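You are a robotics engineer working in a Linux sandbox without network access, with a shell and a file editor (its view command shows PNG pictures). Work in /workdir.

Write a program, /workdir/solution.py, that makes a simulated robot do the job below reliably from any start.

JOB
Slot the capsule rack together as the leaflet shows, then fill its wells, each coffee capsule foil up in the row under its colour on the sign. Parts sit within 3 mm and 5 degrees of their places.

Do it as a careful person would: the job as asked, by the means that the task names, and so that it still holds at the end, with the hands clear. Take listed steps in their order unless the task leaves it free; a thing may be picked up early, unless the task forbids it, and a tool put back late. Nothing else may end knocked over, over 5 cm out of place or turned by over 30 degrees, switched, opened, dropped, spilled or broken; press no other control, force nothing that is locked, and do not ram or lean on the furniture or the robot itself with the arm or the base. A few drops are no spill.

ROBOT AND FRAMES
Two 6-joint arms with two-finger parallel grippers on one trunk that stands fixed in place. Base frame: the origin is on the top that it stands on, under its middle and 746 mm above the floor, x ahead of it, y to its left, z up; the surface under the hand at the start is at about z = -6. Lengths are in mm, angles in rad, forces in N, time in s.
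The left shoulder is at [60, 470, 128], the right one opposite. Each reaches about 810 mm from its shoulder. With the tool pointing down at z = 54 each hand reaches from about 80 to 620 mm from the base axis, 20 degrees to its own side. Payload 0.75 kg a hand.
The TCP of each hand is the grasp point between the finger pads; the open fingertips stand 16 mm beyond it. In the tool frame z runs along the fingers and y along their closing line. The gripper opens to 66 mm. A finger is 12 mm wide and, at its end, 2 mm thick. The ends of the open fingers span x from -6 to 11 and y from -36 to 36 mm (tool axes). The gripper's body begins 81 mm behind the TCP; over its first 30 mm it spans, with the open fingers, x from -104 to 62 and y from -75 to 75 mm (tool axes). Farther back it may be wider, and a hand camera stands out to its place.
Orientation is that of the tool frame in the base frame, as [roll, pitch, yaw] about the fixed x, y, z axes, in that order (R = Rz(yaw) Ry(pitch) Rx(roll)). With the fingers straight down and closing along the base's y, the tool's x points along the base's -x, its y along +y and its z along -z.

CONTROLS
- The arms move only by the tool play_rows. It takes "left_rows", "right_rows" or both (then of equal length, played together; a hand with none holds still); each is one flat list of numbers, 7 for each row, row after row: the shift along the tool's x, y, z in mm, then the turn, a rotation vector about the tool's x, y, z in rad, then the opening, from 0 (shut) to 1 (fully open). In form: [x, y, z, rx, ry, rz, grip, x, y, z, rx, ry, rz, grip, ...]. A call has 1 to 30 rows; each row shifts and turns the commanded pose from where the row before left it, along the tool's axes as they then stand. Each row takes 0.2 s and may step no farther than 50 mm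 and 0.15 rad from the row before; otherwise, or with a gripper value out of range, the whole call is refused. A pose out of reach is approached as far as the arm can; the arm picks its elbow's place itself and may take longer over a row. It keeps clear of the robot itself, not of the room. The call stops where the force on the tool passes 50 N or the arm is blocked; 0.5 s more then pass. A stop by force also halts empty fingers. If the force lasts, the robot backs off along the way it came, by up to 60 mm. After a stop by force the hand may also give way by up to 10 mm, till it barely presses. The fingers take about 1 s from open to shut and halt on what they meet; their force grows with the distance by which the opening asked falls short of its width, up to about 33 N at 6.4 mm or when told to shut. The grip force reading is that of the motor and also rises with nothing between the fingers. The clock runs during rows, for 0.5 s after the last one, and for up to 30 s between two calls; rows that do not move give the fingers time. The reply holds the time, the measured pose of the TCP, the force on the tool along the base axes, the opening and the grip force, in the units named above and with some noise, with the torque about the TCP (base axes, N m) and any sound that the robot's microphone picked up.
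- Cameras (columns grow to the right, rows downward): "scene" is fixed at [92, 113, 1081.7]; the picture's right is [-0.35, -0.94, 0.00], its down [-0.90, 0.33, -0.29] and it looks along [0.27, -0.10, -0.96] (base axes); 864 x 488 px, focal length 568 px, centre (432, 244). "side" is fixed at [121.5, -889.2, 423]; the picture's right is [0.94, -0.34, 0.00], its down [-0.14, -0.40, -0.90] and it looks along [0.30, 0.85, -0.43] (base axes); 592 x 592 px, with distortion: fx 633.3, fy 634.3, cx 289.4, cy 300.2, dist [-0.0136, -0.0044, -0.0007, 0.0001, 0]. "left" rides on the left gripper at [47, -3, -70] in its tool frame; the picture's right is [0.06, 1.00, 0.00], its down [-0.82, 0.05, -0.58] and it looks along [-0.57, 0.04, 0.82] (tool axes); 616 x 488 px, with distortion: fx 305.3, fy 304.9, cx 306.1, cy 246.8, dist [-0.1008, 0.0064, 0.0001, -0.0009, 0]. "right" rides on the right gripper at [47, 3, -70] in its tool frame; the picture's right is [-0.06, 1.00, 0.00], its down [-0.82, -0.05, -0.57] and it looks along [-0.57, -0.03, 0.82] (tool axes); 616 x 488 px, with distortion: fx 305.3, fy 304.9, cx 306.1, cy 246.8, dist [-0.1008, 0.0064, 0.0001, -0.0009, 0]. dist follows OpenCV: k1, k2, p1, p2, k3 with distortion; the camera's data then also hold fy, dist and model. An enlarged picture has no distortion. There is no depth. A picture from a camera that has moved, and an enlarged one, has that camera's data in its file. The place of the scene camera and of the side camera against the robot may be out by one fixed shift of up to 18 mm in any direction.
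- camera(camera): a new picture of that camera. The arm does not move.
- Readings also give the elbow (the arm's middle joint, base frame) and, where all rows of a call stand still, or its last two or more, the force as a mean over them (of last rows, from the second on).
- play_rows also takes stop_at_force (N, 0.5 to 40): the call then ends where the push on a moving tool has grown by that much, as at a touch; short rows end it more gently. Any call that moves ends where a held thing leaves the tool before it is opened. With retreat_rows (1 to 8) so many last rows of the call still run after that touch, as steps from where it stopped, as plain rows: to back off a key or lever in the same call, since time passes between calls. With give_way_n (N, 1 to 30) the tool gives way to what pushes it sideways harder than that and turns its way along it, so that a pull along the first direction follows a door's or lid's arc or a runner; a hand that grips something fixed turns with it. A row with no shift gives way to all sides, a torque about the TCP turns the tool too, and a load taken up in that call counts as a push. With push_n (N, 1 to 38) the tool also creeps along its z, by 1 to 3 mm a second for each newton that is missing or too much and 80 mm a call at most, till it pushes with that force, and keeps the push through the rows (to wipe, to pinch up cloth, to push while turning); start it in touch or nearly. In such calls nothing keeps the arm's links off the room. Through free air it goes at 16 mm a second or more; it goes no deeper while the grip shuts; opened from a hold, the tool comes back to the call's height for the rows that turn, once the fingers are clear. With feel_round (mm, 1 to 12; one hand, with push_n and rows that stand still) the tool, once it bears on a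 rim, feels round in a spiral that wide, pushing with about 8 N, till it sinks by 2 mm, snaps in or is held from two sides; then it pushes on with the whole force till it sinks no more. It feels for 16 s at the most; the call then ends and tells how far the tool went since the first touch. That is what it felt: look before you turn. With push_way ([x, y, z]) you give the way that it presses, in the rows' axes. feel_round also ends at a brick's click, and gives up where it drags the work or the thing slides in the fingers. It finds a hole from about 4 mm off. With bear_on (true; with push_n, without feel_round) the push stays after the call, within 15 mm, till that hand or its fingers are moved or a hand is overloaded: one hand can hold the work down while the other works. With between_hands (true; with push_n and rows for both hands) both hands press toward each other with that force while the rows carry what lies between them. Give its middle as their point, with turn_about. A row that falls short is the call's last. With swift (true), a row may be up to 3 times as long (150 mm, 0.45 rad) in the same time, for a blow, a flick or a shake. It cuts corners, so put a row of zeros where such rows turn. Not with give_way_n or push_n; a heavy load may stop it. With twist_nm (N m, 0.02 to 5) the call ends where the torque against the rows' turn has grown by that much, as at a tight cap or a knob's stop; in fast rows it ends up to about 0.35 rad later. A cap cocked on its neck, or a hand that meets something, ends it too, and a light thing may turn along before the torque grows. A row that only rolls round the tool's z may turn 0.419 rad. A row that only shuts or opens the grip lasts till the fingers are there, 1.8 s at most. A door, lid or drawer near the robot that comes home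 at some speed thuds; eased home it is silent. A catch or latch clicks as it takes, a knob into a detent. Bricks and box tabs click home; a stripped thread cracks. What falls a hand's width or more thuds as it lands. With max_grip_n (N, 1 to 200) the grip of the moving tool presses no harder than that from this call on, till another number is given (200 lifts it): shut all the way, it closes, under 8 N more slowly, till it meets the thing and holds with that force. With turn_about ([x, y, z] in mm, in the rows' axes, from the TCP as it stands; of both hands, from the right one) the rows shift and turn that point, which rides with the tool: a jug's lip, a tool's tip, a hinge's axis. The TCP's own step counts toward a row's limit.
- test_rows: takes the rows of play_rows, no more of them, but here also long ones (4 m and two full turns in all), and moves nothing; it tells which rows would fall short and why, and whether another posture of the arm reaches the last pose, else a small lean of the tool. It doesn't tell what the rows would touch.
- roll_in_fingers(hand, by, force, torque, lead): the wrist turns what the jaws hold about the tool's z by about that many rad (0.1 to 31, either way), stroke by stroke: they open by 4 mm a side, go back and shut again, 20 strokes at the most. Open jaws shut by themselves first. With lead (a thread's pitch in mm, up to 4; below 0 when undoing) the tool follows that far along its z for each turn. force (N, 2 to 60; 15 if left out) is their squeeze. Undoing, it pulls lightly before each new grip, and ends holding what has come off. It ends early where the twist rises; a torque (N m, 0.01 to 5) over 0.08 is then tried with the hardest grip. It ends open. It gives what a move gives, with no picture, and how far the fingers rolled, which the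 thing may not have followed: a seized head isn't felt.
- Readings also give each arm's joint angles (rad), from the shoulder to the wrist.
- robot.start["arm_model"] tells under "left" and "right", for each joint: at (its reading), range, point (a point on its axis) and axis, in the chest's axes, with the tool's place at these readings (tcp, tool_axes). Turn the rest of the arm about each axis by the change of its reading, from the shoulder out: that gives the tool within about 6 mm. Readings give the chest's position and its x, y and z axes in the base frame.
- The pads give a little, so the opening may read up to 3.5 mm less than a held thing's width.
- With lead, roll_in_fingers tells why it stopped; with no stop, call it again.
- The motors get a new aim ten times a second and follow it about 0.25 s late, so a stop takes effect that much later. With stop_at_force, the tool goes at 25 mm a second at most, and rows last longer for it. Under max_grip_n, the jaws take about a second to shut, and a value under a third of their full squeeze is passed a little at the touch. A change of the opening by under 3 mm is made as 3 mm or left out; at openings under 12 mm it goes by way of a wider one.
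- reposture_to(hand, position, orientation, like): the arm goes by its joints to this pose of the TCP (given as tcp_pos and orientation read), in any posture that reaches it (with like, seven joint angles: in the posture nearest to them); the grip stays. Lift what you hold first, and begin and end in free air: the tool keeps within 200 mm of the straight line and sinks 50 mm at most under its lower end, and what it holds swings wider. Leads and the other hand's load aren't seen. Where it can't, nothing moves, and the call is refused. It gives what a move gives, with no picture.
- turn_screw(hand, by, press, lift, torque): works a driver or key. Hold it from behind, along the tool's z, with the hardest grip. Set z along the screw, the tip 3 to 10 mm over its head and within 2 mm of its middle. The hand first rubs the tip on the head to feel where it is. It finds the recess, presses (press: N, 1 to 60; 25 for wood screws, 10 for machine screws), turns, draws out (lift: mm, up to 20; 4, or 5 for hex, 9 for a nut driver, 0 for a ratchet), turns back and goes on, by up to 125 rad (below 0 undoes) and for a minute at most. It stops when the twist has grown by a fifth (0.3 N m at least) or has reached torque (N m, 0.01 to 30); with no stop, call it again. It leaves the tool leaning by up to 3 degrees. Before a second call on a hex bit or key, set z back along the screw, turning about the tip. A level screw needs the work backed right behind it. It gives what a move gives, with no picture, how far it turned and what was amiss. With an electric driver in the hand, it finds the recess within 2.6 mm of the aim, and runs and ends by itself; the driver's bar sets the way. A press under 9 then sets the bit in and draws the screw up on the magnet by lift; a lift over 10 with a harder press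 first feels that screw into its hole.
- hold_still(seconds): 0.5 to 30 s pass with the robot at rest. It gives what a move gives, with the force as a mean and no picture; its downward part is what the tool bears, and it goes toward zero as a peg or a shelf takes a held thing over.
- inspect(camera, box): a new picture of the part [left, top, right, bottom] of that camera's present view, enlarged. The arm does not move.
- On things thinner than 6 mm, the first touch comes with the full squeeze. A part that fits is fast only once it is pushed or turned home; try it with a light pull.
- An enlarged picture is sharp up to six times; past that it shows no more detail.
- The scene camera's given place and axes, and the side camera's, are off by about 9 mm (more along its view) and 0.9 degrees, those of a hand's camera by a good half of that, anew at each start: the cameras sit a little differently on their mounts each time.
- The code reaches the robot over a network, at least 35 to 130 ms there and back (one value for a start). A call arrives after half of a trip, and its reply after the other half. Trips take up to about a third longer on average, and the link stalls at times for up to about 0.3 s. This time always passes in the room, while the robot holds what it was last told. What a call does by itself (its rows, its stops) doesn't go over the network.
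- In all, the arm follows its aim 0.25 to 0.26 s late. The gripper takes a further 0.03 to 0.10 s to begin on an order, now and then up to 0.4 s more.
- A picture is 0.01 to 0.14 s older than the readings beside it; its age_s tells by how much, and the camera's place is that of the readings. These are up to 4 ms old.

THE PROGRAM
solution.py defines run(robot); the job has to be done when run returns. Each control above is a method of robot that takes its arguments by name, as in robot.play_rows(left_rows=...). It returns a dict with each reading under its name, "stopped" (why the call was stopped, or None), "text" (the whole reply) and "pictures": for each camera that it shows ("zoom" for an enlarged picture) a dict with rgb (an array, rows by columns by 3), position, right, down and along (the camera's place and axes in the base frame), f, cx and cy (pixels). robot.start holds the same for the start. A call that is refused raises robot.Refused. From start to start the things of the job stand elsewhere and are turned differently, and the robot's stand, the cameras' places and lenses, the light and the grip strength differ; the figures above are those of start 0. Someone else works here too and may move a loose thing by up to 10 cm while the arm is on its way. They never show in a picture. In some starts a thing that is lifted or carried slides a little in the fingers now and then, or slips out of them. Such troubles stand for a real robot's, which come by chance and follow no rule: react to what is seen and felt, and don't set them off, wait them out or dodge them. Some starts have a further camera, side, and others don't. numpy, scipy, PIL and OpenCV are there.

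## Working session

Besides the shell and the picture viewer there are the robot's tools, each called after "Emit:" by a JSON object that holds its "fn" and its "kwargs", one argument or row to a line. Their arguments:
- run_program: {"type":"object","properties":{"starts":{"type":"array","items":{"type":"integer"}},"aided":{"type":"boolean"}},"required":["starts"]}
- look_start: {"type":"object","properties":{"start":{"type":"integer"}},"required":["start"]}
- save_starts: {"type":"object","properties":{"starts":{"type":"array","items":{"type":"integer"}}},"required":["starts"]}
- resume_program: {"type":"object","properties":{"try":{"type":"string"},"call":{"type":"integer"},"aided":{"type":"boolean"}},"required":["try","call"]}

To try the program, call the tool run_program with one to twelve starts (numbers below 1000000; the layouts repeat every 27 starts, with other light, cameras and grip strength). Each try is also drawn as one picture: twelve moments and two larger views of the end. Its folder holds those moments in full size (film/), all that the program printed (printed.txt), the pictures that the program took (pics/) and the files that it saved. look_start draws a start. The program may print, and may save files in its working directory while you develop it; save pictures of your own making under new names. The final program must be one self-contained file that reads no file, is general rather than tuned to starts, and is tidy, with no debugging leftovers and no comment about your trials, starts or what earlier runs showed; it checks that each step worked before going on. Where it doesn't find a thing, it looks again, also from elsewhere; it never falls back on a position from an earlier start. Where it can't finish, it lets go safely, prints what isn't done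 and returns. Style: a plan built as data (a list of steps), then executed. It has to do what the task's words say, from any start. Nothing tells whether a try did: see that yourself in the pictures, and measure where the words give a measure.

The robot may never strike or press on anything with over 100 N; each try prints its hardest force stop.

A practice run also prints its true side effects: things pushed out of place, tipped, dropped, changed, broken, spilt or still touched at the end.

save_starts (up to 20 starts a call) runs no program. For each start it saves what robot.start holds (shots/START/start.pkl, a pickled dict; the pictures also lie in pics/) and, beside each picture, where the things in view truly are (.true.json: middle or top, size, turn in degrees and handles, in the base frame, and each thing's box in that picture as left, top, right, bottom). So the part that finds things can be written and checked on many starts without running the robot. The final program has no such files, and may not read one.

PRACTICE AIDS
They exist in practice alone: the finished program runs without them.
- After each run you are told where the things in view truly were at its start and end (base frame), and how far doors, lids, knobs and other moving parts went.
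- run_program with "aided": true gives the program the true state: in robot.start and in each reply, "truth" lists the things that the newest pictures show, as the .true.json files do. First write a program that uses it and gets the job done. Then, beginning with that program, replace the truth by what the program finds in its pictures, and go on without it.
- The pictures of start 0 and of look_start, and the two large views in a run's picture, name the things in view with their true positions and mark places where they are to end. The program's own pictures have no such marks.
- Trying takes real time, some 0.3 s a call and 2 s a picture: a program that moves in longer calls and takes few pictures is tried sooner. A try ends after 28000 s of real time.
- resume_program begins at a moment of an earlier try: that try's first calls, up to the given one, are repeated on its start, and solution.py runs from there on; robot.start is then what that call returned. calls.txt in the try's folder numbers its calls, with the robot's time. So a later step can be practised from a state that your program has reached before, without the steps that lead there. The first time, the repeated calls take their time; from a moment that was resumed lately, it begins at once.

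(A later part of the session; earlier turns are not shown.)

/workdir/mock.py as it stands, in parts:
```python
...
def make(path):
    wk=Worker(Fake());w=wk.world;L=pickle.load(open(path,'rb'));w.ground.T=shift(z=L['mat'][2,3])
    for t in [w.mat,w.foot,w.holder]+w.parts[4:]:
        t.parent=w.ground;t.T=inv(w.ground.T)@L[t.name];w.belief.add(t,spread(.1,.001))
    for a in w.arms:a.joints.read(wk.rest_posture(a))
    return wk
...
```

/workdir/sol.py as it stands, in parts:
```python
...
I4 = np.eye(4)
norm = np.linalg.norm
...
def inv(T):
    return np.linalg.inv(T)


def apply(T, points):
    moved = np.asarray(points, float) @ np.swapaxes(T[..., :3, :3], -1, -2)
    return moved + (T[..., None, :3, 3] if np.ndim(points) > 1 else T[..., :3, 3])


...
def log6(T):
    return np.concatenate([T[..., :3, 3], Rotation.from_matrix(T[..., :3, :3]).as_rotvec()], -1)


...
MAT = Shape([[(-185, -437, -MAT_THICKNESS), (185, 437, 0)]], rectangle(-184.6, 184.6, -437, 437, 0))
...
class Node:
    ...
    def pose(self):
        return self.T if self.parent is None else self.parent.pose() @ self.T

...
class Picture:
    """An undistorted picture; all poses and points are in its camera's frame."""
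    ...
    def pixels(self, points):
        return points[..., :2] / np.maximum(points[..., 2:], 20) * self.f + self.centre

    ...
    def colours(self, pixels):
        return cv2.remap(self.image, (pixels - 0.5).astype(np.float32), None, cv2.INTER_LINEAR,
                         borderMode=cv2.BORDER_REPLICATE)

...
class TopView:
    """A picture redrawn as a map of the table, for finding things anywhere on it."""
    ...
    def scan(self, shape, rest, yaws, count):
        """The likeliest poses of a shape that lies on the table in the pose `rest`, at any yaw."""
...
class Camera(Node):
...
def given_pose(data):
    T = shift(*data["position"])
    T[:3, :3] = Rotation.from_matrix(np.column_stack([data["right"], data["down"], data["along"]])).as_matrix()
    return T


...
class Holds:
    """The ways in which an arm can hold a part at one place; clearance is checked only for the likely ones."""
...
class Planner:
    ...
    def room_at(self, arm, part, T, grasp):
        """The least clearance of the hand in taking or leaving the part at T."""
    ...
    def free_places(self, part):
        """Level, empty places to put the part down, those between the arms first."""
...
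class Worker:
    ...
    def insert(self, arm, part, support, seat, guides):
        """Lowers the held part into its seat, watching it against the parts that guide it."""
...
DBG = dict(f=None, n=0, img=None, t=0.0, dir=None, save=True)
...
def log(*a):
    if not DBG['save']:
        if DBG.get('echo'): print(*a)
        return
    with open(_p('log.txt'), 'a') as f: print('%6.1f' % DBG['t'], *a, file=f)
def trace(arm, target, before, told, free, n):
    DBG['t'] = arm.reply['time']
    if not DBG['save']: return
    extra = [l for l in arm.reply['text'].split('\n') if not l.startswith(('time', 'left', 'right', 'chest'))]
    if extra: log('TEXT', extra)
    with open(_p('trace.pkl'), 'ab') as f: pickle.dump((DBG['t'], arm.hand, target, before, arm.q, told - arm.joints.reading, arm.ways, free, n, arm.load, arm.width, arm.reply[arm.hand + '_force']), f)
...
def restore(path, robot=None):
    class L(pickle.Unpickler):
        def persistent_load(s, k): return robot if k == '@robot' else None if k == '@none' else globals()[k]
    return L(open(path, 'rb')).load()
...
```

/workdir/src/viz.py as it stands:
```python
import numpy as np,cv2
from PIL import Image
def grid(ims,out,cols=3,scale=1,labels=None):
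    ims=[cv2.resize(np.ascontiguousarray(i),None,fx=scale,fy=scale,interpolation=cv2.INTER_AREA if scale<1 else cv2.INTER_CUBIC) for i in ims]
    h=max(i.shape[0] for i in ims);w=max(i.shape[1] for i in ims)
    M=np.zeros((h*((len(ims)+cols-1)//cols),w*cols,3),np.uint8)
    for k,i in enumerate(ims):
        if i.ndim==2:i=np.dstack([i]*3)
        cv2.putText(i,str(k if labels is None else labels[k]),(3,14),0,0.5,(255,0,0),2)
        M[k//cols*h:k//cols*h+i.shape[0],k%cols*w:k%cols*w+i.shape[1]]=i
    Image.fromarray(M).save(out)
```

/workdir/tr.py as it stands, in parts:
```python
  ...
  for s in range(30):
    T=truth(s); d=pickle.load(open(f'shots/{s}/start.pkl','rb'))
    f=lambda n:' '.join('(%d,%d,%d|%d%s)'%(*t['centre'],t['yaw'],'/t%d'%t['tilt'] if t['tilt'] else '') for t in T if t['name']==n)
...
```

View /workdir/start0/pics/000_scene.png

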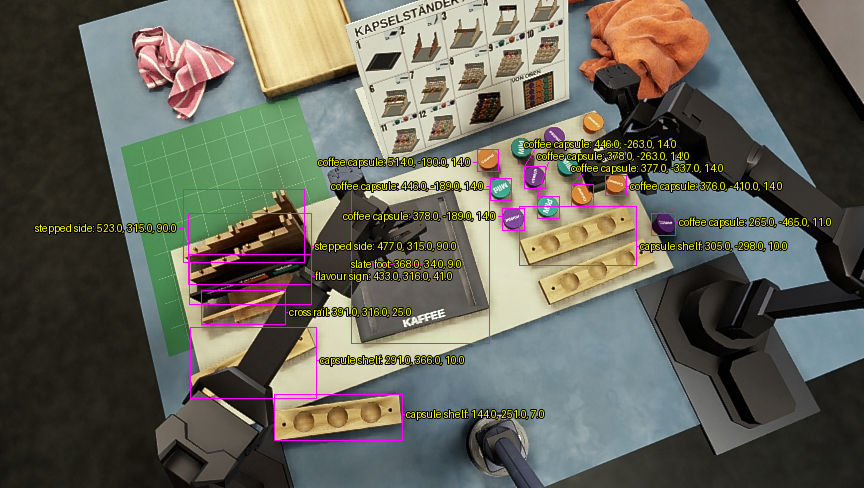

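```bash
cd /workdir && ls runs/010_start3 && ls shots | wc -l && grep -v "     #" runs/010_start3/log.txt | cut -c1-170 | tail -75; du -sh runs/*; df -h . | tail -1
```

```text
calls.txt
film
film.png
layout.pkl
log.txt
o
pics
printed.txt
s
solution.py
trace.pkl
40
 185.5    grip 0 -> 11.7 32.9 None
 189.0    in hand [  12.2    0.1   -7.2 -806.6    4.4 3033.7]
 189.0 INSERT left side 2
 200.9    in hand [  12.2    0.2   -7.1 -808.7   18.  3032.9]
 206.1    off [ 0.   0.1 32.7 -0.5  1.1  2.4] +- [0.2 0.2 0.2 2.  1.7 1.8]
 207.6    off [-0.4 -0.9 11.7  1.  -1.2 -3.3] +- [0.2 0.2 0.2 1.7 1.5 1.6]
 210.3    steer 3 [ 0.  -0.2 -0.3 -3.7  2.5 -0.4]
 210.3    off [-0.2 -0.2 13.6  3.9 -2.   1.2] +- [0.2 0.2 0.2 1.6 1.4 1.4]
 211.8    dip [-0.5  1.1  4.8 16.7 -2.1  2. ]
 212.9    down [ 0.2  0.4 -0.   2.4 -1.3  3.1]
 212.9    in hand [  12.2    0.1   -7.1 -812.5    5.2 3034.3]
 212.9    off [-0.7 -0.3  0.1 -5.   2.8 -1.9] +- [0.2 0.2 0.2 2.5 1.5 1.8]
 212.9    grip 25 -> 24.6 0.0 None
 217.0    off [-0.6 -0.1  0.5 -0.5  1.4 -0.6] +- [0.2 0.2 0.2 2.8 1.6 1.8]
 217.0 ===== 5 fit the rail cpu 14 calls 141
 217.0 PICK left rail [ 2.5  0.  17.5  0.  -0.   0. ]
 229.9    steer 0 [-0.8  0.3 -0.4 -6.3 -1.4 -0.9]
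 231.3    steer 0 [ 0.2  0.4 -0.1 -9.8 -2.3  1.7]
 231.3    grip 0 -> 4.8 32.6 None
 234.8    in hand [ 3.2  0.1 15.7 -2.2  5.7 -0.5]
 234.8 INSERT left rail
 238.8    in hand [ 3.2 -0.1 15.6 -5.6  0.7 -0.8]
 246.7    off [ 2.  -3.3 66.6 -7.1 -0.7  0.8] +- [0.2 0.2 0.2 5.4 2.  1.7]
 248.8    off [ 0.3  1.3 33.2 -0.1  4.3 -6.4] +- [0.2 0.2 0.2 3.8 1.7 1.6]
 253.7    steer 6 [-0.3 -0.3 -0.2  4.8 -4.1  1.8]
 253.7    off [ 0.6  0.3 34.3 -6.2  5.2 -1.7] +- [0.2 0.2 0.2 3.2 1.5 1.4]
 255.2    dip [ -0.2   0.   26.5 -13.6  18.3  -2. ]
 258.0    down [ 0.6 -0.   1.3  2.3  0.2  1.7]
 258.0    in hand [ 1.3 -0.1 16.9  2.   8.2 -0.9]
 258.0    off [ 0.2 -0.1  1.1  5.2 -0.7 -0.7] +- [0.2 0.2 0.2 4.9 2.  1.6]
 258.0    grip 19 -> 18.9 0.0 None
 261.7    off [ 0.3 -0.1  1.   3.3  0.4 -0.8] +- [0.2 0.2 0.2 6.2 2.1 1.7]
 261.7 ===== 6 fit the sign cpu 17 calls 181
 261.7 PICK left sign [  -3.2    0.    21.5 -813.1    0.  3034.5]
 279.2    steer 0 [ 0.6 -0.8  1.1 -2.4 -1.8  6.9]
 280.7    steer 0 [-0.3 -0.5  1.   2.1  0.1 -0.1]
 280.7    grip 0 -> 4.8 33.2 None
 283.8    in hand [  -2.8    0.    21.4 -824.9    5.4 3030.2]
 283.8 INSERT left sign
 288.2    in hand [  -2.8   -0.    21.1 -834.8    4.3 3027.7]
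 292.8    off [  1.2   1.6  54.6   2.9 -10.7   6.7] +- [0.2 0.2 0.2 2.6 2.  1.5]
 294.3    off [ 0.4 -2.3 36.8 -4.4 -2.2  0.7] +- [0.2 0.2 0.2 2.  1.7 1.4]
 304.1    steer 11 [ 0.1  1.1  2.8 -6.8  1.1  0.2]
 304.1    off [-0.4 -1.5 31.7  4.4 -0.2 -0.8] +- [0.2 0.2 0.2 1.8 1.5 1.3]
 305.6    dip [-0.  -1.2 21.5 -8.3 11.2 -0.2]
 308.0    down [ 0.6 -0.4 -0.   2.2 -4.8 -0.2]
 308.0    in hand [  -2.2   -0.    22.2 -813.1    0.5 3032.9]
 308.0    off [ 0.4 -0.7 -0.1 -2.8 -4.3 -0.7] +- [0.2 0.2 0.2 2.4 1.9 1.4]
 308.0    grip 19 -> 18.9 0.1 None
 312.2    off [ 0.5 -0.6 -0.2  1.4 -0.3  0.3] +- [0.2 0.2 0.2 2.3 1.8 1.4]
 312.2 ===== 7 fit the top shelf cpu 19 calls 228
 312.2 PICK left shelf 2 [  -30.     -5.4    16.8   137.    137.  -1566.4]
 323.4    steer 0 [-0.7  0.3  1.1  2.9 -2.9  0.5]
 324.6    steer 0 [ 0.4  0.6  0.7 -8.1 -0.7  4. ]
 324.6    grip 0 -> 21.6 32.8 None
 327.5    in hand [  -29.9    -5.7    16.7   146.3   152.6 -1560.5]
 327.5 INSERT left shelf 2
 335.6    in hand [  -29.8    -5.6    16.8   140.1   147.4 -1561.3]
 341.8    off [ -1.6  -1.4 111.8  -1.5   9.5   3.3] +- [0.2 0.2 0.2 3.3 1.5 1.3]
 346.0    off [ 0.9  0.5 15.1  4.4  1.6 -0.9] +- [0.2 0.2 0.2 2.4 1.5 1.4]
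 347.2    steer 1 [-0.1 -0.2  0.4 -4.2 -4.4  0.9]
 347.2    off [ 0.1  0.1 14.6  3.   6.2 -0.1] +- [0.1 0.2 0.1 2.1 1.3 1.2]
 348.7    dip [-0.3 -0.3  4.3 -6.9 21.9 -0.1]
 349.8    down [ 0.9 -0.4  1.8  6.6 -8.8 -3.5]
 349.8    in hand [  -29.9    -5.5    16.7   140.1   146.7 -1562.6]
 349.8    off [ 0.8 -0.4  2.   4.9 -7.7 -0.5] +- [0.1 0.2 0.2 2.8 1.5 1.4]
 349.8    grip 37 -> 36.6 0.1 None
 353.0    off [ 0.6 -0.4  0.9  0.3  0.6 -1.1] +- [0.1 0.2 0.2 3.3 1.5 1.3]
 353.0 ===== 8 fit the second shelf cpu 21 calls 263
 353.0 PICK left shelf 1 [  -30.     -2.5    16.5    -0.     -0.  -1570.8]
 371.1    steer 2 [  0.4  -0.3   0.3   4.5 -21.4  -1.4]
 373.8    steer 2 [-0.5 -0.3 -0.2 -3.7 -8.9 -1.2]
 373.8    grip 0 -> 0.0 26.6 None
 373.8    grip 40 -> 39.9 0.0 None
 373.8 TROUBLE the fingers missed the shelf 1
12M	runs/003_start2
9.3M	runs/004_start2
120M	runs/005_start16
107M	runs/005_start3
80M	runs/006_start3
70M	runs/007_start12
72M	runs/007_start29
147M	runs/007_start3
69M	runs/007_start35
70M	runs/007_start6
71M	runs/007_start9
29M	runs/008_start3
36M	runs/009_start3
93M	runs/010_start3
/dev/vda        252G  2.7G   79G   4% /
```

View /workdir/runs/010_start3/film.png

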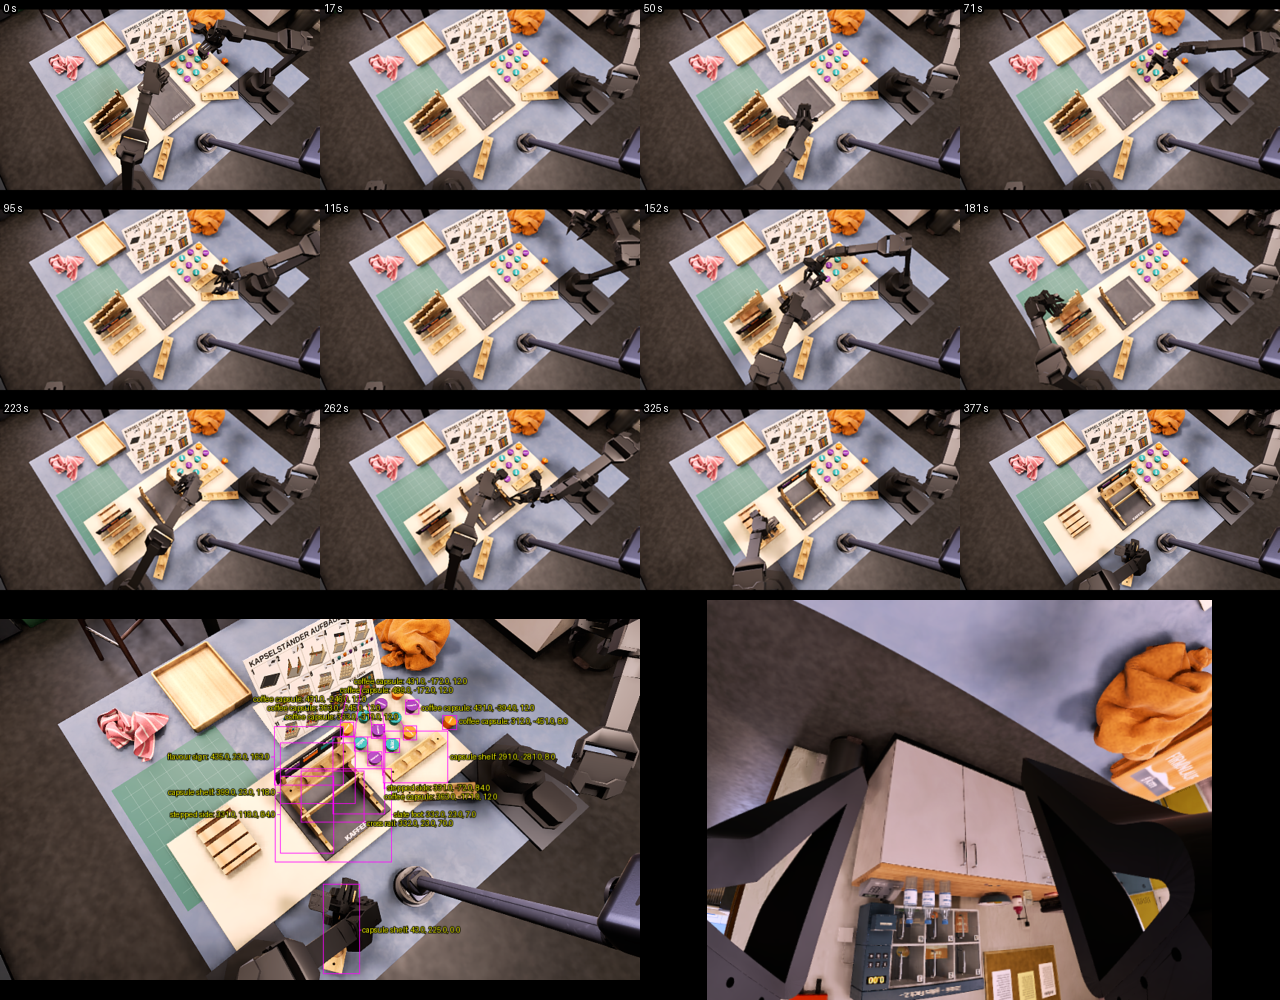

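```bash
cd /workdir && tail -22 runs/010_start3/log.txt | cut -c1-170; cat runs/010_start3/printed.txt; tail -15 runs/010_start3/calls.txt | cut -c1-200; ls shots; cat src/dbg.py | head -60
```

```text
 353.0      #134 left foot 0.95/29 [-0.  -0.1  0.1 -0.5  0.2 -1.7] 0
 353.0      #134 left side 1 0.75/48 [-0.5 -0.2 -0.3  1.   1.4 -0.9] 3
 353.0      #134 left side 2 0.53/19 [ 0.5 -0.   0.   0.1  1.2  0.5] 2
 353.0      #134 left shelf 2 0.73/246 [-0.   0.2 -0.9 -6.7  7.9 -0.4] 1
 353.0      #135 scene foot 0.76/138 [-0.   0.1  0.1 -0.  -0.2  0.5] 0
 353.0      #135 scene side 1 0.83/28 [-0.2 -0.1 -0.1 -1.9  0.6 -0.5] 1
 353.0      #135 scene side 2 0.88/118 [ 0.1  0.1  0.1 -0.4  0.7 -0.3] 0
 353.0      #135 scene shelf 2 0.84/87 [-0.2 -0.3 -0.3  0.8  0.1  0.3] 2
 353.0      #136 right foot 0.83/30 [-0.   0.1 -0.   0.2 -0.4 -0.3] 0
 353.0      #136 right side 1 0.81/84 [-0.1 -0.1 -0.   0.3  1.4  0.1] 0
 353.0      #136 right side 2 0.74/158 [-0.   0.  -0.1  1.1  1.6 -0.4] 1
 353.0      #136 right shelf 2 0.70/227 [ 0.1  0.1 -0.   1.3  1.3 -0.7] 0
 353.0    off [ 0.6 -0.4  0.9  0.3  0.6 -1.1] +- [0.1 0.2 0.2 3.3 1.5 1.3]
 353.0 ===== 8 fit the second shelf cpu 21 calls 263
 353.0 PICK left shelf 1 [  -30.     -2.5    16.5    -0.     -0.  -1570.8]
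 367.7      #137 left shelf 1 0.56/260 [   1.4   -6.2   -1.1 -237.3   -9.8   44.3] 281!
 369.2      #138 left shelf 1 0.56/271 [   9.4   -3.6   -1.8 -239.2  -16.3   -7.1] 422!
 371.1    steer 2 [  0.4  -0.3   0.3   4.5 -21.4  -1.4]
 373.8    steer 2 [-0.5 -0.3 -0.2 -3.7 -8.9 -1.2]
 373.8    grip 0 -> 0.0 26.6 None
 373.8    grip 40 -> 39.9 0.0 None
 373.8 TROUBLE the fingers missed the shelf 1
Not done: fit the second shelf the fingers missed the shelf 1
262 353.2 s inspect
263 353.4 s inspect
264 359.6 s play_rows
265 366.2 s play_rows
266 367.7 s play_rows
267 367.8 s inspect
268 369.2 s play_rows
269 369.3 s inspect
270 370.3 s play_rows
271 371.1 s play_rows
272 372.2 s play_rows
273 373.0 s play_rows
274 373.8 s play_rows
275 375.3 s play_rows
276 376.9 s play_rows
0
1
10
11
12
13
14
15
16
17
18
19
2
20
21
22
23
24
25
26
27
28
29
3
30
31
32
33
34
35
36
37
38
39
4
5
6
7
8
9
import sys;sys.path[:0]=['/workdir','/workdir/src']
import os;os.environ['OPENBLAS_NUM_THREADS']='1'
import pickle,time
from sol import *
from viz import grid
np.set_printoptions(precision=2,suppress=True,linewidth=170)
U=np.array([1,1,1,1e3,1e3,1e3])
def campose(p):
    T=shift(*p['position']);u,_,v=np.linalg.svd(np.column_stack([p['right'],p['down'],p['along']]));T[:3,:3]=u@v;return T
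def paint(img,pic,shape,T,solids=(),col=(0,255,0),k=1):
    P,_,_=pic.visible(shape,T,solids,3/k)
    for u in (pic.pixels(apply(T,P))*k).astype(int): img[u[1],u[0]]=col
    return img
def data(s,r='007'): return pickle.load(open(f'/workdir/runs/{r}_start{s}/data.pkl','rb'))
def shapefit(model,g,views,sigs=(4,3,2,1.5,1,1,.7,.7),prior=3.0):
    """views: dict(pic,T,cov,solids)"""
    g=np.array(g,float);g0=g.copy()
    for sig in sigs:
        sh=model(g);ds=[model(g+0.01*e) for e in np.eye(len(g))]
        H=np.eye(len(g))/prior**2;b=(g0-g)/prior**2
        for v in views:
            pic=v['pic'];v.setdefault('T0',v['T']);so=v.get('solids',())
            f=pic.refine(sh,v['T'],v['T0'],v['cov'],so);v['T']=f.T;v['score']=f.score
            if not f.count: continue
            eye=inv(f.T)[:3,3];E=sh.edges_from(eye);dE=np.array([(d.edges_from(eye)-E)/.01 for d in ds])
            P,A,e=pic.visible(sh,f.T,so,5);t=(norm(P-E[e,0],axis=1)/norm(E[e,1]-E[e,0],axis=1))[:,None]
            u,n,J=pic.linearise(f.T,P,A);J=np.einsum('ni,nij->nj',n,J);r,q=pic.nearest_edges(u,n,sig)
            Jg=np.einsum('nj,gnj->ng',J[:,:3],dE[:,e,0]*(1-t)+dE[:,e,1]*t)
            w=q/edge_variance(u,n,e,norm(J[:,:3],axis=1))/(1+(r/sig)**2)**2
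            Ai=np.linalg.inv((J.T*w)@J+np.linalg.inv(v['cov']));C=(Jg.T*w)@J
            H+=(Jg.T*w)@Jg-C@Ai@C.T;b+=(Jg.T*w)@r-C@Ai@((J.T*w)@r-np.linalg.inv(v['cov'])@log6(inv(v['T0'])@f.T))
        g=g+np.linalg.solve(H,b)
    return g,np.sqrt(np.diag(np.linalg.inv(H))),np.array([v['score'] for v in views])
def truths(S):
    TR={}
    for t in S['truth']: TR.setdefault(t['name'],[]).append(shift(*t['centre'])@turn(Z,np.radians(t['yaw'])))
    return TR
def own(h,w=66): return [(inv(HAND_CAMERA[h]),fingers(w)[0]),(inv(HAND_CAMERA[h]),fingers(max(w-10,0))[0])]
```

```bash
cd /workdir && cat > t18.py <<'E'
from mock import *
wk=make('runs/010_start3/layout.pkl');w=wk.world;pl=wk.planner
for c in w.parts[8:]:
    T=c.pose();print(c.name,T[:3,3],'tilt %.0f'%np.degrees(np.arccos(T[2,2])),apply(inv(w.mat.pose()),T[:3,3]))
c=min(w.parts[8:],key=lambda c:c.pose()[2,2]);arm=wk.arms[1]
h=Holds(pl,arm,c,c.pose());print(np.isfinite(h.cost).sum(1))
R=np.array([[pl.room_at(arm,c,c.pose(),h.grasps[k,s]) if np.isfinite(h.cost[k,s]) else -9 for s in range(24)] for k in range(11)]);print(R.round().astype(int))
print(len(pl.free_places(c)),[T[:2,3].round() for T in pl.free_places(c)])
E
time python t18.py; time python mock.py runs/010_start3/layout.pkl
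```

```text
purple capsule 1 [ 431.52 -393.51   10.07] tilt 3 [  80.67 -439.67   10.62]
purple capsule 2 [ 429.94 -244.32   11.42] tilt 1 [  79.95 -290.48   11.97]
purple capsule 3 [ 498.41 -317.89   11.37] tilt 1 [ 148.   -364.44   11.92]
purple capsule 4 [ 361.6  -170.66   11.42] tilt 1 [  12.04 -216.42   11.97]
orange capsule 1 [ 362.67 -318.96   11.47] tilt 3 [  12.26 -364.73   12.02]
orange capsule 2 [ 499.2  -392.51   10.89] tilt 3 [ 148.36 -439.07   11.44]
orange capsule 3 [ 497.58 -170.05   11.58] tilt 3 [ 148.02 -216.6    12.13]
orange capsule 4 [ 594.86 -106.84    3.37] tilt 1 [ 245.67 -153.95    3.91]
teal capsule 1 [ 430.46 -318.36   11.4 ] tilt 0 [  80.05 -364.52   11.95]
teal capsule 2 [ 498.15 -244.06   11.5 ] tilt 3 [ 148.16 -290.61   12.05]
teal capsule 3 [ 362.07 -244.74   11.42] tilt 0 [  12.08 -290.51   11.97]
teal capsule 4 [ 429.49 -170.32   11.43] tilt 1 [  79.93 -216.47   11.97]
[13 14 16 19 23 23 23 17 15 14 13]
[[ 12   8  -9   2   2  -2 -17 -24   0   0  -9  -9  -9  -9  -9  -9  -9  -9  -9  -9   3   3   7  11]
 [ 13   9  -9   7   5  -2 -17 -21 -24   0  -9  -9  -9  -9  -9  -9  -9  -9  -9   0   5   8  13  13]
 [ 13  11   9  11   8  -1  -7 -22 -24   0   0  -9  -9  -9  -9  -9  -9  -9  -9   0   8  12  14  13]
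 [  2  -2   0   7   6  -3  -7 -17 -20 -20   0   0  -9  -9  -9  -9  -9   0   0  -3   6   7   0  -2]
 [-20 -23 -19  -8  -1  -6  -7 -13 -14 -10  -5 -10   0   0  -9   0 -14 -13  -7  -6  -1  -8 -19 -23]
 [  0   0   0 -19  -8 -10  -7  -9  -7   1  10   6   6   6  -9   1  -7  -9  -7 -10  -8 -22   0   0]
 [  0   0   0   0   0 -14  -7  -6   1  11  15  14  14  14  -9  11   1  -6  -7 -14 -20   0   0   0]
 [ -9  -9  -9  -9  -9  -9   0  -2   8  14  14  14  13  12  -9  13   8  -2  -7 -18 -22   0   0   0]
 [ -9  -9  -9  -9  -9  -9  -9   0   8  12  14  13  13  11  -9  11   8  -2  -8 -22   0   0   0  -9]
 [ -9  -9  -9  -9  -9  -9  -9   0   5   7  12   6   4   2  -9   0  -4  -4 -17 -22   0   0  -9  -9]
 [ -9  -9  -9  -9  -9  -9  -9  -9 -10 -10 -10  -6  -6  -8  -9  -6  -9  -8 -17 -24   0   0  -9  -9]]
11 [array([126.,  14.]), array([127., -46.]), array([126.,  74.]), array([ 127., -106.]), array([  91., -136.]), array([209., 195.]), array([  92., -196.]), array([197., 255.]), array([197., 315.]), array([125., 314.]), array([208., 375.])]
runs/010_start3/layout.pkl 58s cpu 690s sim | | pL20 | pL30 | pL0 | pL30 | pL10 | pL0 | pR0 | pR0 | | pR40 | pR20 | pR10 | pR30 | pR10 | pR0 | pR20 | pR0 | pR0 | pR10 | TROUBLE put in capsule 2 of the bottom shelf: no way was found to bring the orange capsule 4 to its place
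real	0m2.961s
user	0m2.656s
sys	0m0.178s

real	0m58.281s
user	0m58.033s
sys	0m0.188s
```

```bash
cd /workdir && head -40 runs/010_start3/log.txt | cut -c1-150; ls runs/010_start3/pics | head -20; python - <<'E'
import cv2,numpy as np,glob
ims=[cv2.resize(cv2.imread(f'runs/010_start3/o/{k:03d}.jpg'),(432,244),interpolation=cv2.INTER_AREA) for k in range(10,22)]
cv2.imwrite('/tmp/a.png',np.vstack([np.hstack(ims[i:i+3]) for i in range(0,12,3)]))
E
```

```text
   0.0 ===== 0 clear the view cpu 0 calls 0
  11.5 ===== 1 find the parts cpu 0 calls 4
  11.5      #2 scene foot 0.81/531 [ 0.7  2.9  0.1  1.3 -3.8 -6.9] 1
  11.5      #3 scene holder 0.87/631 [ -2.4  -2.2  -0.9  -1.5  -3.8 -17. ] 1
  11.5      #6 scene shelf 1 0.94/299 [  2.   -1.5  -2.2 -38.8  39.9 -23.4] 1
  11.5      #7 scene shelf 2 0.83/364 [ 0.3  1.1 -1.   1.4  2.5 18.9] 2
  11.5      #8 scene shelf 3 0.86/378 [ 2.3 -2.  -0.2  1.8 -0.7 20.7] 1
  11.5      #9 scene shelf 4 0.78/539 [ -3.    0.2   0.9 -67.3 -45.6  15.5] 1
  11.5      #10 scene purple capsule 1 0.85/74 [ 2.9 -1.2  0.6 39.8 27.9 -1.8] 0
  11.5      #11 scene purple capsule 2 0.84/73 [ 2.4 -1.8 -0.2 -5.1 -5.7  6.4] 1
  11.5      #12 scene purple capsule 3 0.85/72 [ 0.2 -1.  -0.4 -5.7 -7.7 -4.2] 1
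  11.5      #13 scene purple capsule 4 0.90/75 [-0.2  2.2 -0.1 -5.3 -6.8 -8. ] 1
  11.5      #14 scene orange capsule 1 0.82/74 [-0.3  3.9 -0.5 39.4 25.7  0.9] 12
  11.5      #15 scene orange capsule 2 0.83/73 [ 0.9 -0.9  2.  26.7 39.1 -0.9] 1
  11.5      #16 scene orange capsule 3 0.82/74 [ 1.   1.5 -0.5 29.2 41.1 -0.9] 12
  11.5      #17 scene orange capsule 4 0.46/73 [  4.3  -1.   -0.   -3.9 -13.    1.6] 2
  11.5      #18 scene teal capsule 1 0.86/74 [ 3.1 -1.2 -0.1 -4.2 -3.3 -4.7] 1
  11.5      #19 scene teal capsule 2 0.80/74 [ 1.5  2.4 -0.5 30.6 32.2 -3.4] 10
  11.5      #20 scene teal capsule 3 0.88/74 [ 0.7  2.8  0.  -2.4 -7.4  6.6] 1
  11.5      #21 scene teal capsule 4 0.86/74 [ 3.7  1.7  0.1 -7.6 -6.1  1.6] 1
  11.5 ===== 2 calibrate the arms cpu 8 calls 25
  11.5 CAL left [0. 0. 0. 0. 0. 0.] [-0. -0.  0. -0. -0. -0.] [0. 0. 0. 0. 0. 0.]
  11.5 CAL right [0. 0. 0. 0. 0. 0.] [-0.  0.  0.  0.  0. -0.] [0. 0. 0. 0. 0. 0.]
  25.6      #22 left foot 0.92/374 [  4.    4.8  -1.1  53.9 -10.  -13.7] 3
  28.5      #23 left foot 0.82/359 [ 3.4 -0.6  1.8 -2.4 -5.  -1.8] 1
  36.1      #24 left foot 0.82/426 [-0.4  0.4  0.3 -6.3 -2.6 -2.6] 1
  47.0      #25 left foot 0.81/483 [-3.   0.2 -1.3  5.   2.4  1.1] 2
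  49.9      #26 left foot 0.76/510 [-0.4  0.8  0.3  0.8  0.5  0.4] 1
  53.4      #27 left foot 0.87/462 [ 0.  -0.6 -0.8 -0.7  2.1  0.2] 1
  60.2      #28 left holder 0.88/633 [-0.6  0.2 -0.5  0.4  9.1 -0. ] 2
  71.4      #29 right foot 0.95/346 [-12.7   7.8   2.2 -50.7  15.4 -44.6] 5
  75.4      #30 right foot 0.84/401 [  4.2   6.1   2.7   9.6  -1.  -13.3] 1
  80.1      #31 right foot 0.75/495 [ 2.4 -2.6 -1.4 -2.9  2.2  1.4] 1
  82.5      #32 right foot 0.68/555 [-0.5  0.7  0.1  0.6 -0.7 -0.4] 1
  88.4      #33 right foot 0.88/491 [-0.7 -0.3  0.6  0.7 -0.4  1.4] 1
 101.8      #34 right foot 0.92/516 [-0.6 -0.1  0.   0.4 -0.4 -0. ] 0
 107.8      #35 right shelf 3 0.78/344 [ 0.4 -0.1  0.6  3.   2.   1.8] 1
 117.5      #36 right shelf 3 0.82/274 [-0.3  0.1 -0.2 -3.9 -1.2 -0.9] 1
 121.3 CAL left [ 12.7  10.7  -1.5 -23.6  40.8 -27.5] [ 2.3 -0.3 -1.4  4.   0.4 -0.8] [ 2.5  0.3  0.8 -3.5 -8.  -0. ]
 121.3 CAL right [  9.5   1.1   3.7 -10.5 -12.6 -53.5] [ 5.7 -1.5 -7.8  0.1  1.6 -1.2] [-0.5 -1.3 -0.9 -2.6 -4.1  0. ]
000_left.json
000_left.png
000_right.json
000_right.png
000_scene.json
000_scene.png
000_side.json
000_side.png
007_zoom.json
007_zoom.png
008_zoom.json
008_zoom.png
009_zoom.json
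009_zoom.png
010_zoom.json
010_zoom.png
011_zoom.json
011_zoom.png
012_zoom.json
012_zoom.png
```

View /tmp/a.png

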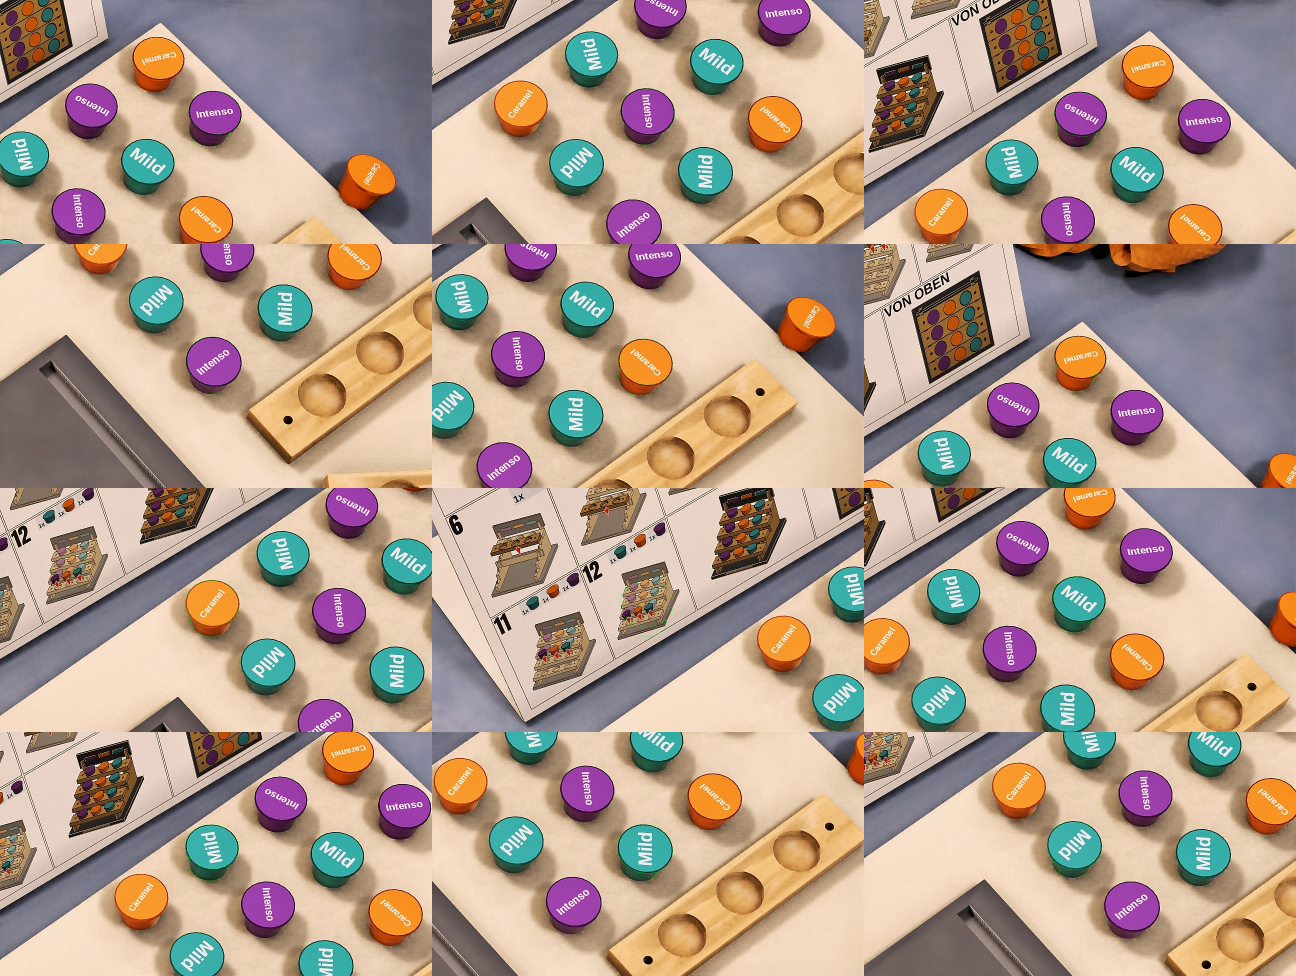

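```bash
cd /workdir && cat > t19.py <<'E'
import sys;sys.path.insert(0,'src')
from dbg import *
DBG['save']=False
ims=[]
for s in range(27):
    S=pickle.load(open(f'shots/{s}/start.pkl','rb'));p=S['pictures']['scene']
    cam=Camera('scene',None,given_pose(p),p,6);pic=Picture(cam,p);top=TopView(pic,0.)
    T=top.scan(MAT,I4,np.arange(-.6,.6,.01),1)[0]
    g=np.stack(np.broadcast_arrays(np.arange(260,-420,-4.)[:,None],np.arange(600,-600,-4.)[None],0.),-1)
    im=pic.colours(pic.pixels(apply(inv(cam.pose())@T,g))).astype(np.uint8).copy()
    for y in(-437,437): im[::3,int((600-y)/4)]=(255,0,0)
    cv2.putText(im,str(s),(3,14),0,.5,(255,255,0),1);ims.append(im)
ims.append(ims[0]*0)
cv2.imwrite('/tmp/a.png',np.vstack([np.hstack(ims[i:i+4]) for i in range(0,28,4)])[...,::-1])
E
python t19.py
```

```text
(no output)
```

View /tmp/a.png

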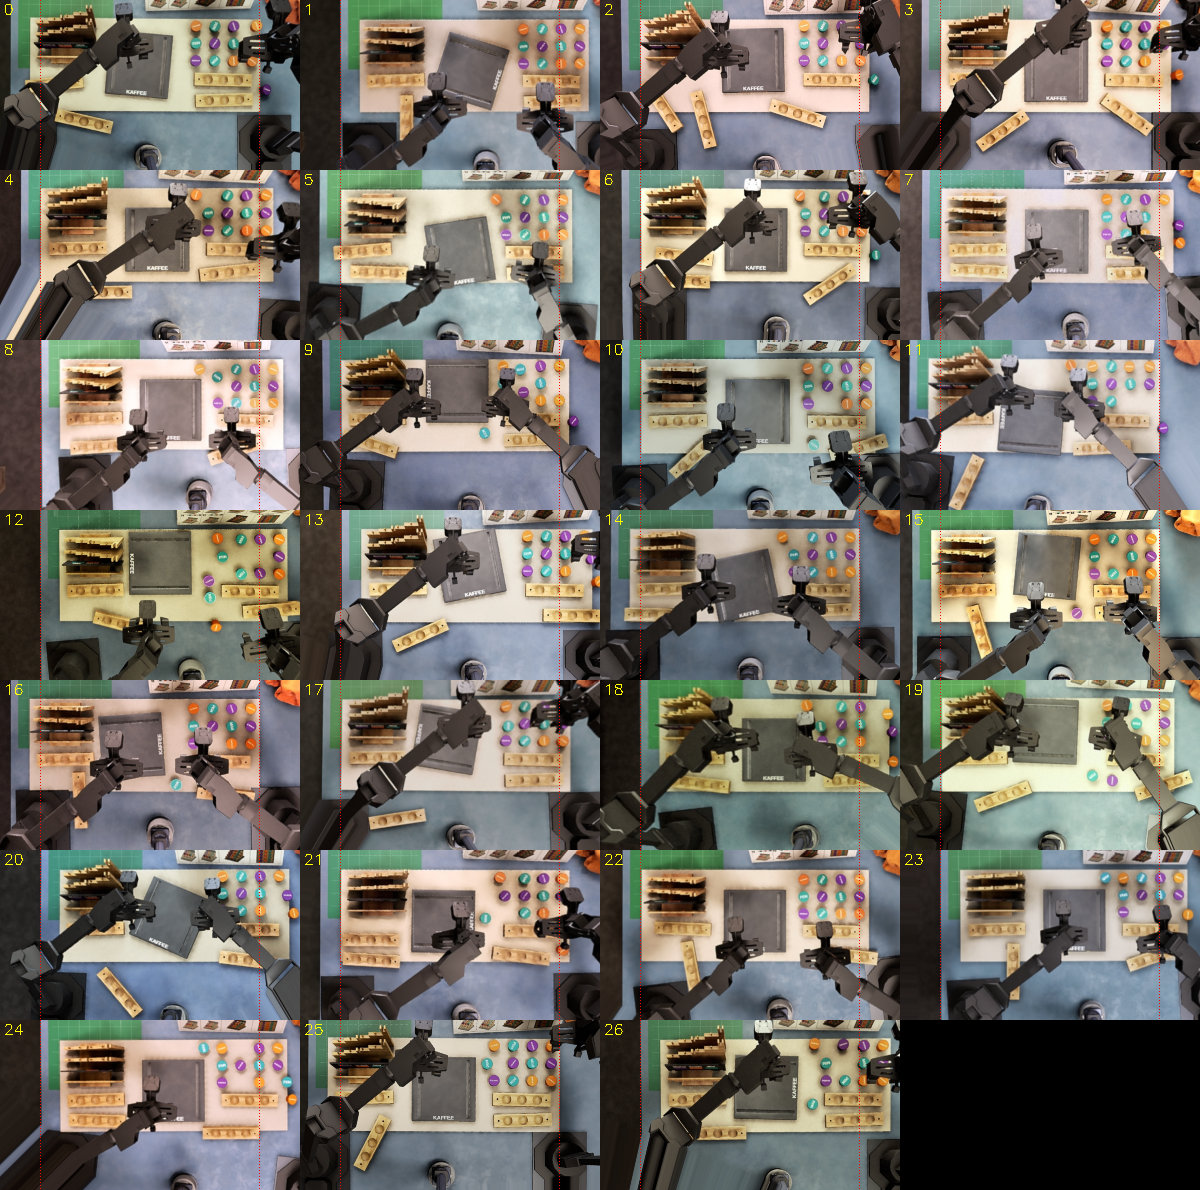

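```bash
cd /workdir && cat >> src/dbg.py <<'E'
import json,glob
def loadpic(run,n):
    """n-th picture (as numbered in log.txt) of a run"""
    f=sorted(glob.glob(f'/workdir/runs/{run}/pics/*_zoom.png'),key=lambda f:int(os.path.basename(f).split('_')[0]))[n-1]
    d=json.load(open(f[:-4]+'.json'));d['rgb']=cv2.imread(f)[...,::-1].copy();return d
def sheet(run,ns,cols=3,w=432,out='/tmp/a.png'):
    ims=[]
    for n in ns:
        r,k=(run,n) if isinstance(n,int) else n
        im=cv2.imread(f'/workdir/runs/{r}/o/{k:03d}.jpg');im=cv2.resize(im,(w,int(w*im.shape[0]/im.shape[1])),interpolation=cv2.INTER_AREA)
        c=np.zeros((int(w*.8),w,3),np.uint8);c[:im.shape[0]]=im[:c.shape[0]];cv2.putText(c,str(k) if r==run else f'{r[9:]}:{k}',(3,16),0,.6,(0,255,255),2);ims.append(c)
    while len(ims)%cols: ims.append(ims[0]*0)
    cv2.imwrite(out,np.vstack([np.hstack(ims[i:i+cols]) for i in range(0,len(ims),cols)]))
E
cat > t20.py <<'E'
import sys;sys.path.insert(0,'src')
from dbg import *
DBG['save']=False
wk=restore('runs/010_start3/s/3.pkl')[0];w=wk.world
d=loadpic('010_start3',1);print({k:v for k,v in d.items() if k!='rgb'})
pic=Picture(w.scene,d);M=w.mat.pose();print(log6(M),w.ground.T[2,3])
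for x in(-170,150):
  ys=np.arange(-520,520,.5);c=pic.colours(pic.pixels(apply(inv(w.scene.pose())@M,np.stack([ys*0+x,ys,ys*0],-1)))[None])[0]
  g=norm(np.gradient(c,axis=0),axis=1)
  print(x,ys[np.argmax(g*(ys<-440))],ys[np.argmax(g*(ys>405))])
print(log6(inv(M)@w.holder.pose()))
E
python t20.py
```

```text
{'position': [66.1, 274.7, 1041.8], 'right': [-0.6227, -0.7824, 0.0], 'down': [-0.7335, 0.5838, -0.3481], 'along': [0.2724, -0.2168, -0.9374], 'f': 490.8, 'cx': 432.0, 'cy': 244.0, 'age_s': 0.045}
[348.32  45.69  -0.55   0.     0.     0.01] -0.5487078024418739
-170 -481.0 515.5
150 -480.0 515.5
[ 84.95 288.38   0.34  -0.     0.    -1.57]
```

```bash
cd /workdir && cat >> t20.py <<'E'
for x in(-170,-120,170):
  ys=np.arange(410,460,.5);c=pic.colours(pic.pixels(apply(inv(w.scene.pose())@M,np.stack([ys*0+x,ys,ys*0],-1)))[None])[0]
  g=norm(np.gradient(c,axis=0),axis=1);print(x,ys[g.argmax()])
E
python t20.py | tail -3
```

```text
-170 437.5
-120 437.5
170 437.5
```

```bash
cd /workdir && cat >> src/dbg.py <<'E'
def loadtrace(run):
    f=open(f'/workdir/runs/{run}/trace.pkl','rb');L=[]
    while True:
        try:L.append(pickle.load(f))
        except EOFError:return L
E
python - <<'E'
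import sys;sys.path.insert(0,'/workdir/src')
from dbg import *
np.set_printoptions(precision=1)
for t,h,tg,b,q,lead,ways,free,n,load,w,F in loadtrace('010_start3'):
    if 293<t<309 and h=='left':print('%.1f'%t,'want',(tg-b)*1e3,'got',(q-b)*1e3,'lead',lead*1e3,F)
E
```

```text
294.3 want [ -2.2 -12.4  77.2   0.  -49.1  26.5] got [ -2.7 -18.5  89.8  -4.9 -55.6  28.3] lead [ -3.3 -41.5 -12.2  -6.1  -4.2   6.2] [13.0, -10.7, 3.2]
295.5 want [ 0.   5.  -4.8  7.6  0.   0. ] got [-1.   5.  -5.4 12.6 -3.3 -0.2] lead [  0.4   1.  -19.8  -8.5   2.5   3.6] [-8.3, 7.5, -5.1]
296.3 want [ 0.   0.   0.  -2.7  3.5  0. ] got [ 0.4  1.4  1.9 -0.8  2.2  0.1] lead [ -1.  -23.3 -14.6 -12.2   7.6   3.3] [7.5, -6.4, 2.6]
297.0 want [ 0.  -2.1  0.  -3.1  0.   0. ] got [ 0.6 -8.7  6.6 -7.8 -1.1 -1.2] lead [ -1.2 -38.3 -19.3  -6.    0.8   4.6] [12.3, -11.1, 3.5]
297.8 want [ 0.   5.9 -4.9  3.   0.   4.3] got [-0.1  0.1  1.4  1.2 -3.6  7.8] lead [ -0.4   8.2 -26.6  -2.8   3.3   3.7] [-3.8, 3.5, -0.1]
298.7 want [0.  2.7 0.  0.  0.  0. ] got [-0.6  0.8  7.7  3.2 -4.4 -0.8] lead [  0.1   5.9 -22.2 -10.    4.1   2.9] [-2.9, 2.5, 0.7]
299.5 want [ 0.   0.  -4.8  0.   0.   0. ] got [-0.8  2.3 -2.  -0.3 -1.1 -4. ] lead [  0.3 -20.8 -25.   -6.4   0.8   6.2] [-3.4, 4.6, -4.4]
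300.2 want [ 0.  -3.8  0.   0.   0.   5.2] got [-0.  -6.2  4.7 -0.8 -2.7  5.5] lead [ -0.5 -38.9 -19.9  -5.9   2.4   5.7] [11.5, -10.0, 2.9]
301.0 want [ 0.   0.   0.   2.6 -2.8  0. ] got [-0.2  1.2  3.   0.7 -9.7  0.8] lead [ -0.3 -19.1 -18.1  -2.3  -0.6   1.3] [7.2, -7.0, 2.8]
301.8 want [ 0.  -5.4  5.2  0.   0.   2.8] got [-0.2 -1.   8.5 -2.2  0.8  3.3] lead [ -0.4 -45.  -10.8  -4.    1.1   5.5] [10.9, -10.4, 3.4]
302.6 want [ 0.  -4.3 -4.3  4.6  0.   0. ] got [ 0.6 -7.8 -8.9  7.5  3.2  2.1] lead [ -1.1 -38.2 -19.1  -6.5  -1.2  -0.1] [1.7, -2.7, -3.0]
303.4 want [ 0.   6.1  0.  -3.9  0.  -4.9] got [ -0.1   0.8  10.5 -10.9  -6.3  -1.4] lead [ -0.4  10.  -25.6  -2.6   8.3  -5.4] [0.9, -0.6, 3.0]
304.1 want [0.  0.  0.  6.6 0.  0. ] got [-0.   2.4  3.5  3.6 -0.9 -0.3] lead [ -0.5 -19.5 -18.6  -0.    2.9   1.4] [7.0, -6.5, 4.4]
305.6 want [ 0.  12.2  0.   0.   0.   0. ] got [ 0.  16.4  2.6 -0.4 -2.   0.2] lead [ -0.6   1.7 -17.7  -4.4   4.1   0.8] [-3.9, 4.1, -0.6]
308.0 want [   2.3  -16.9  114.1  -15.9 -101.8   46.2] got [   1.9  -21.1  113.1  -17.8 -101.5   45.8] lead [  2.9 -35.9  -6.7  -5.3  -4.9   5.4] [9.5, -9.3, 4.8]
```

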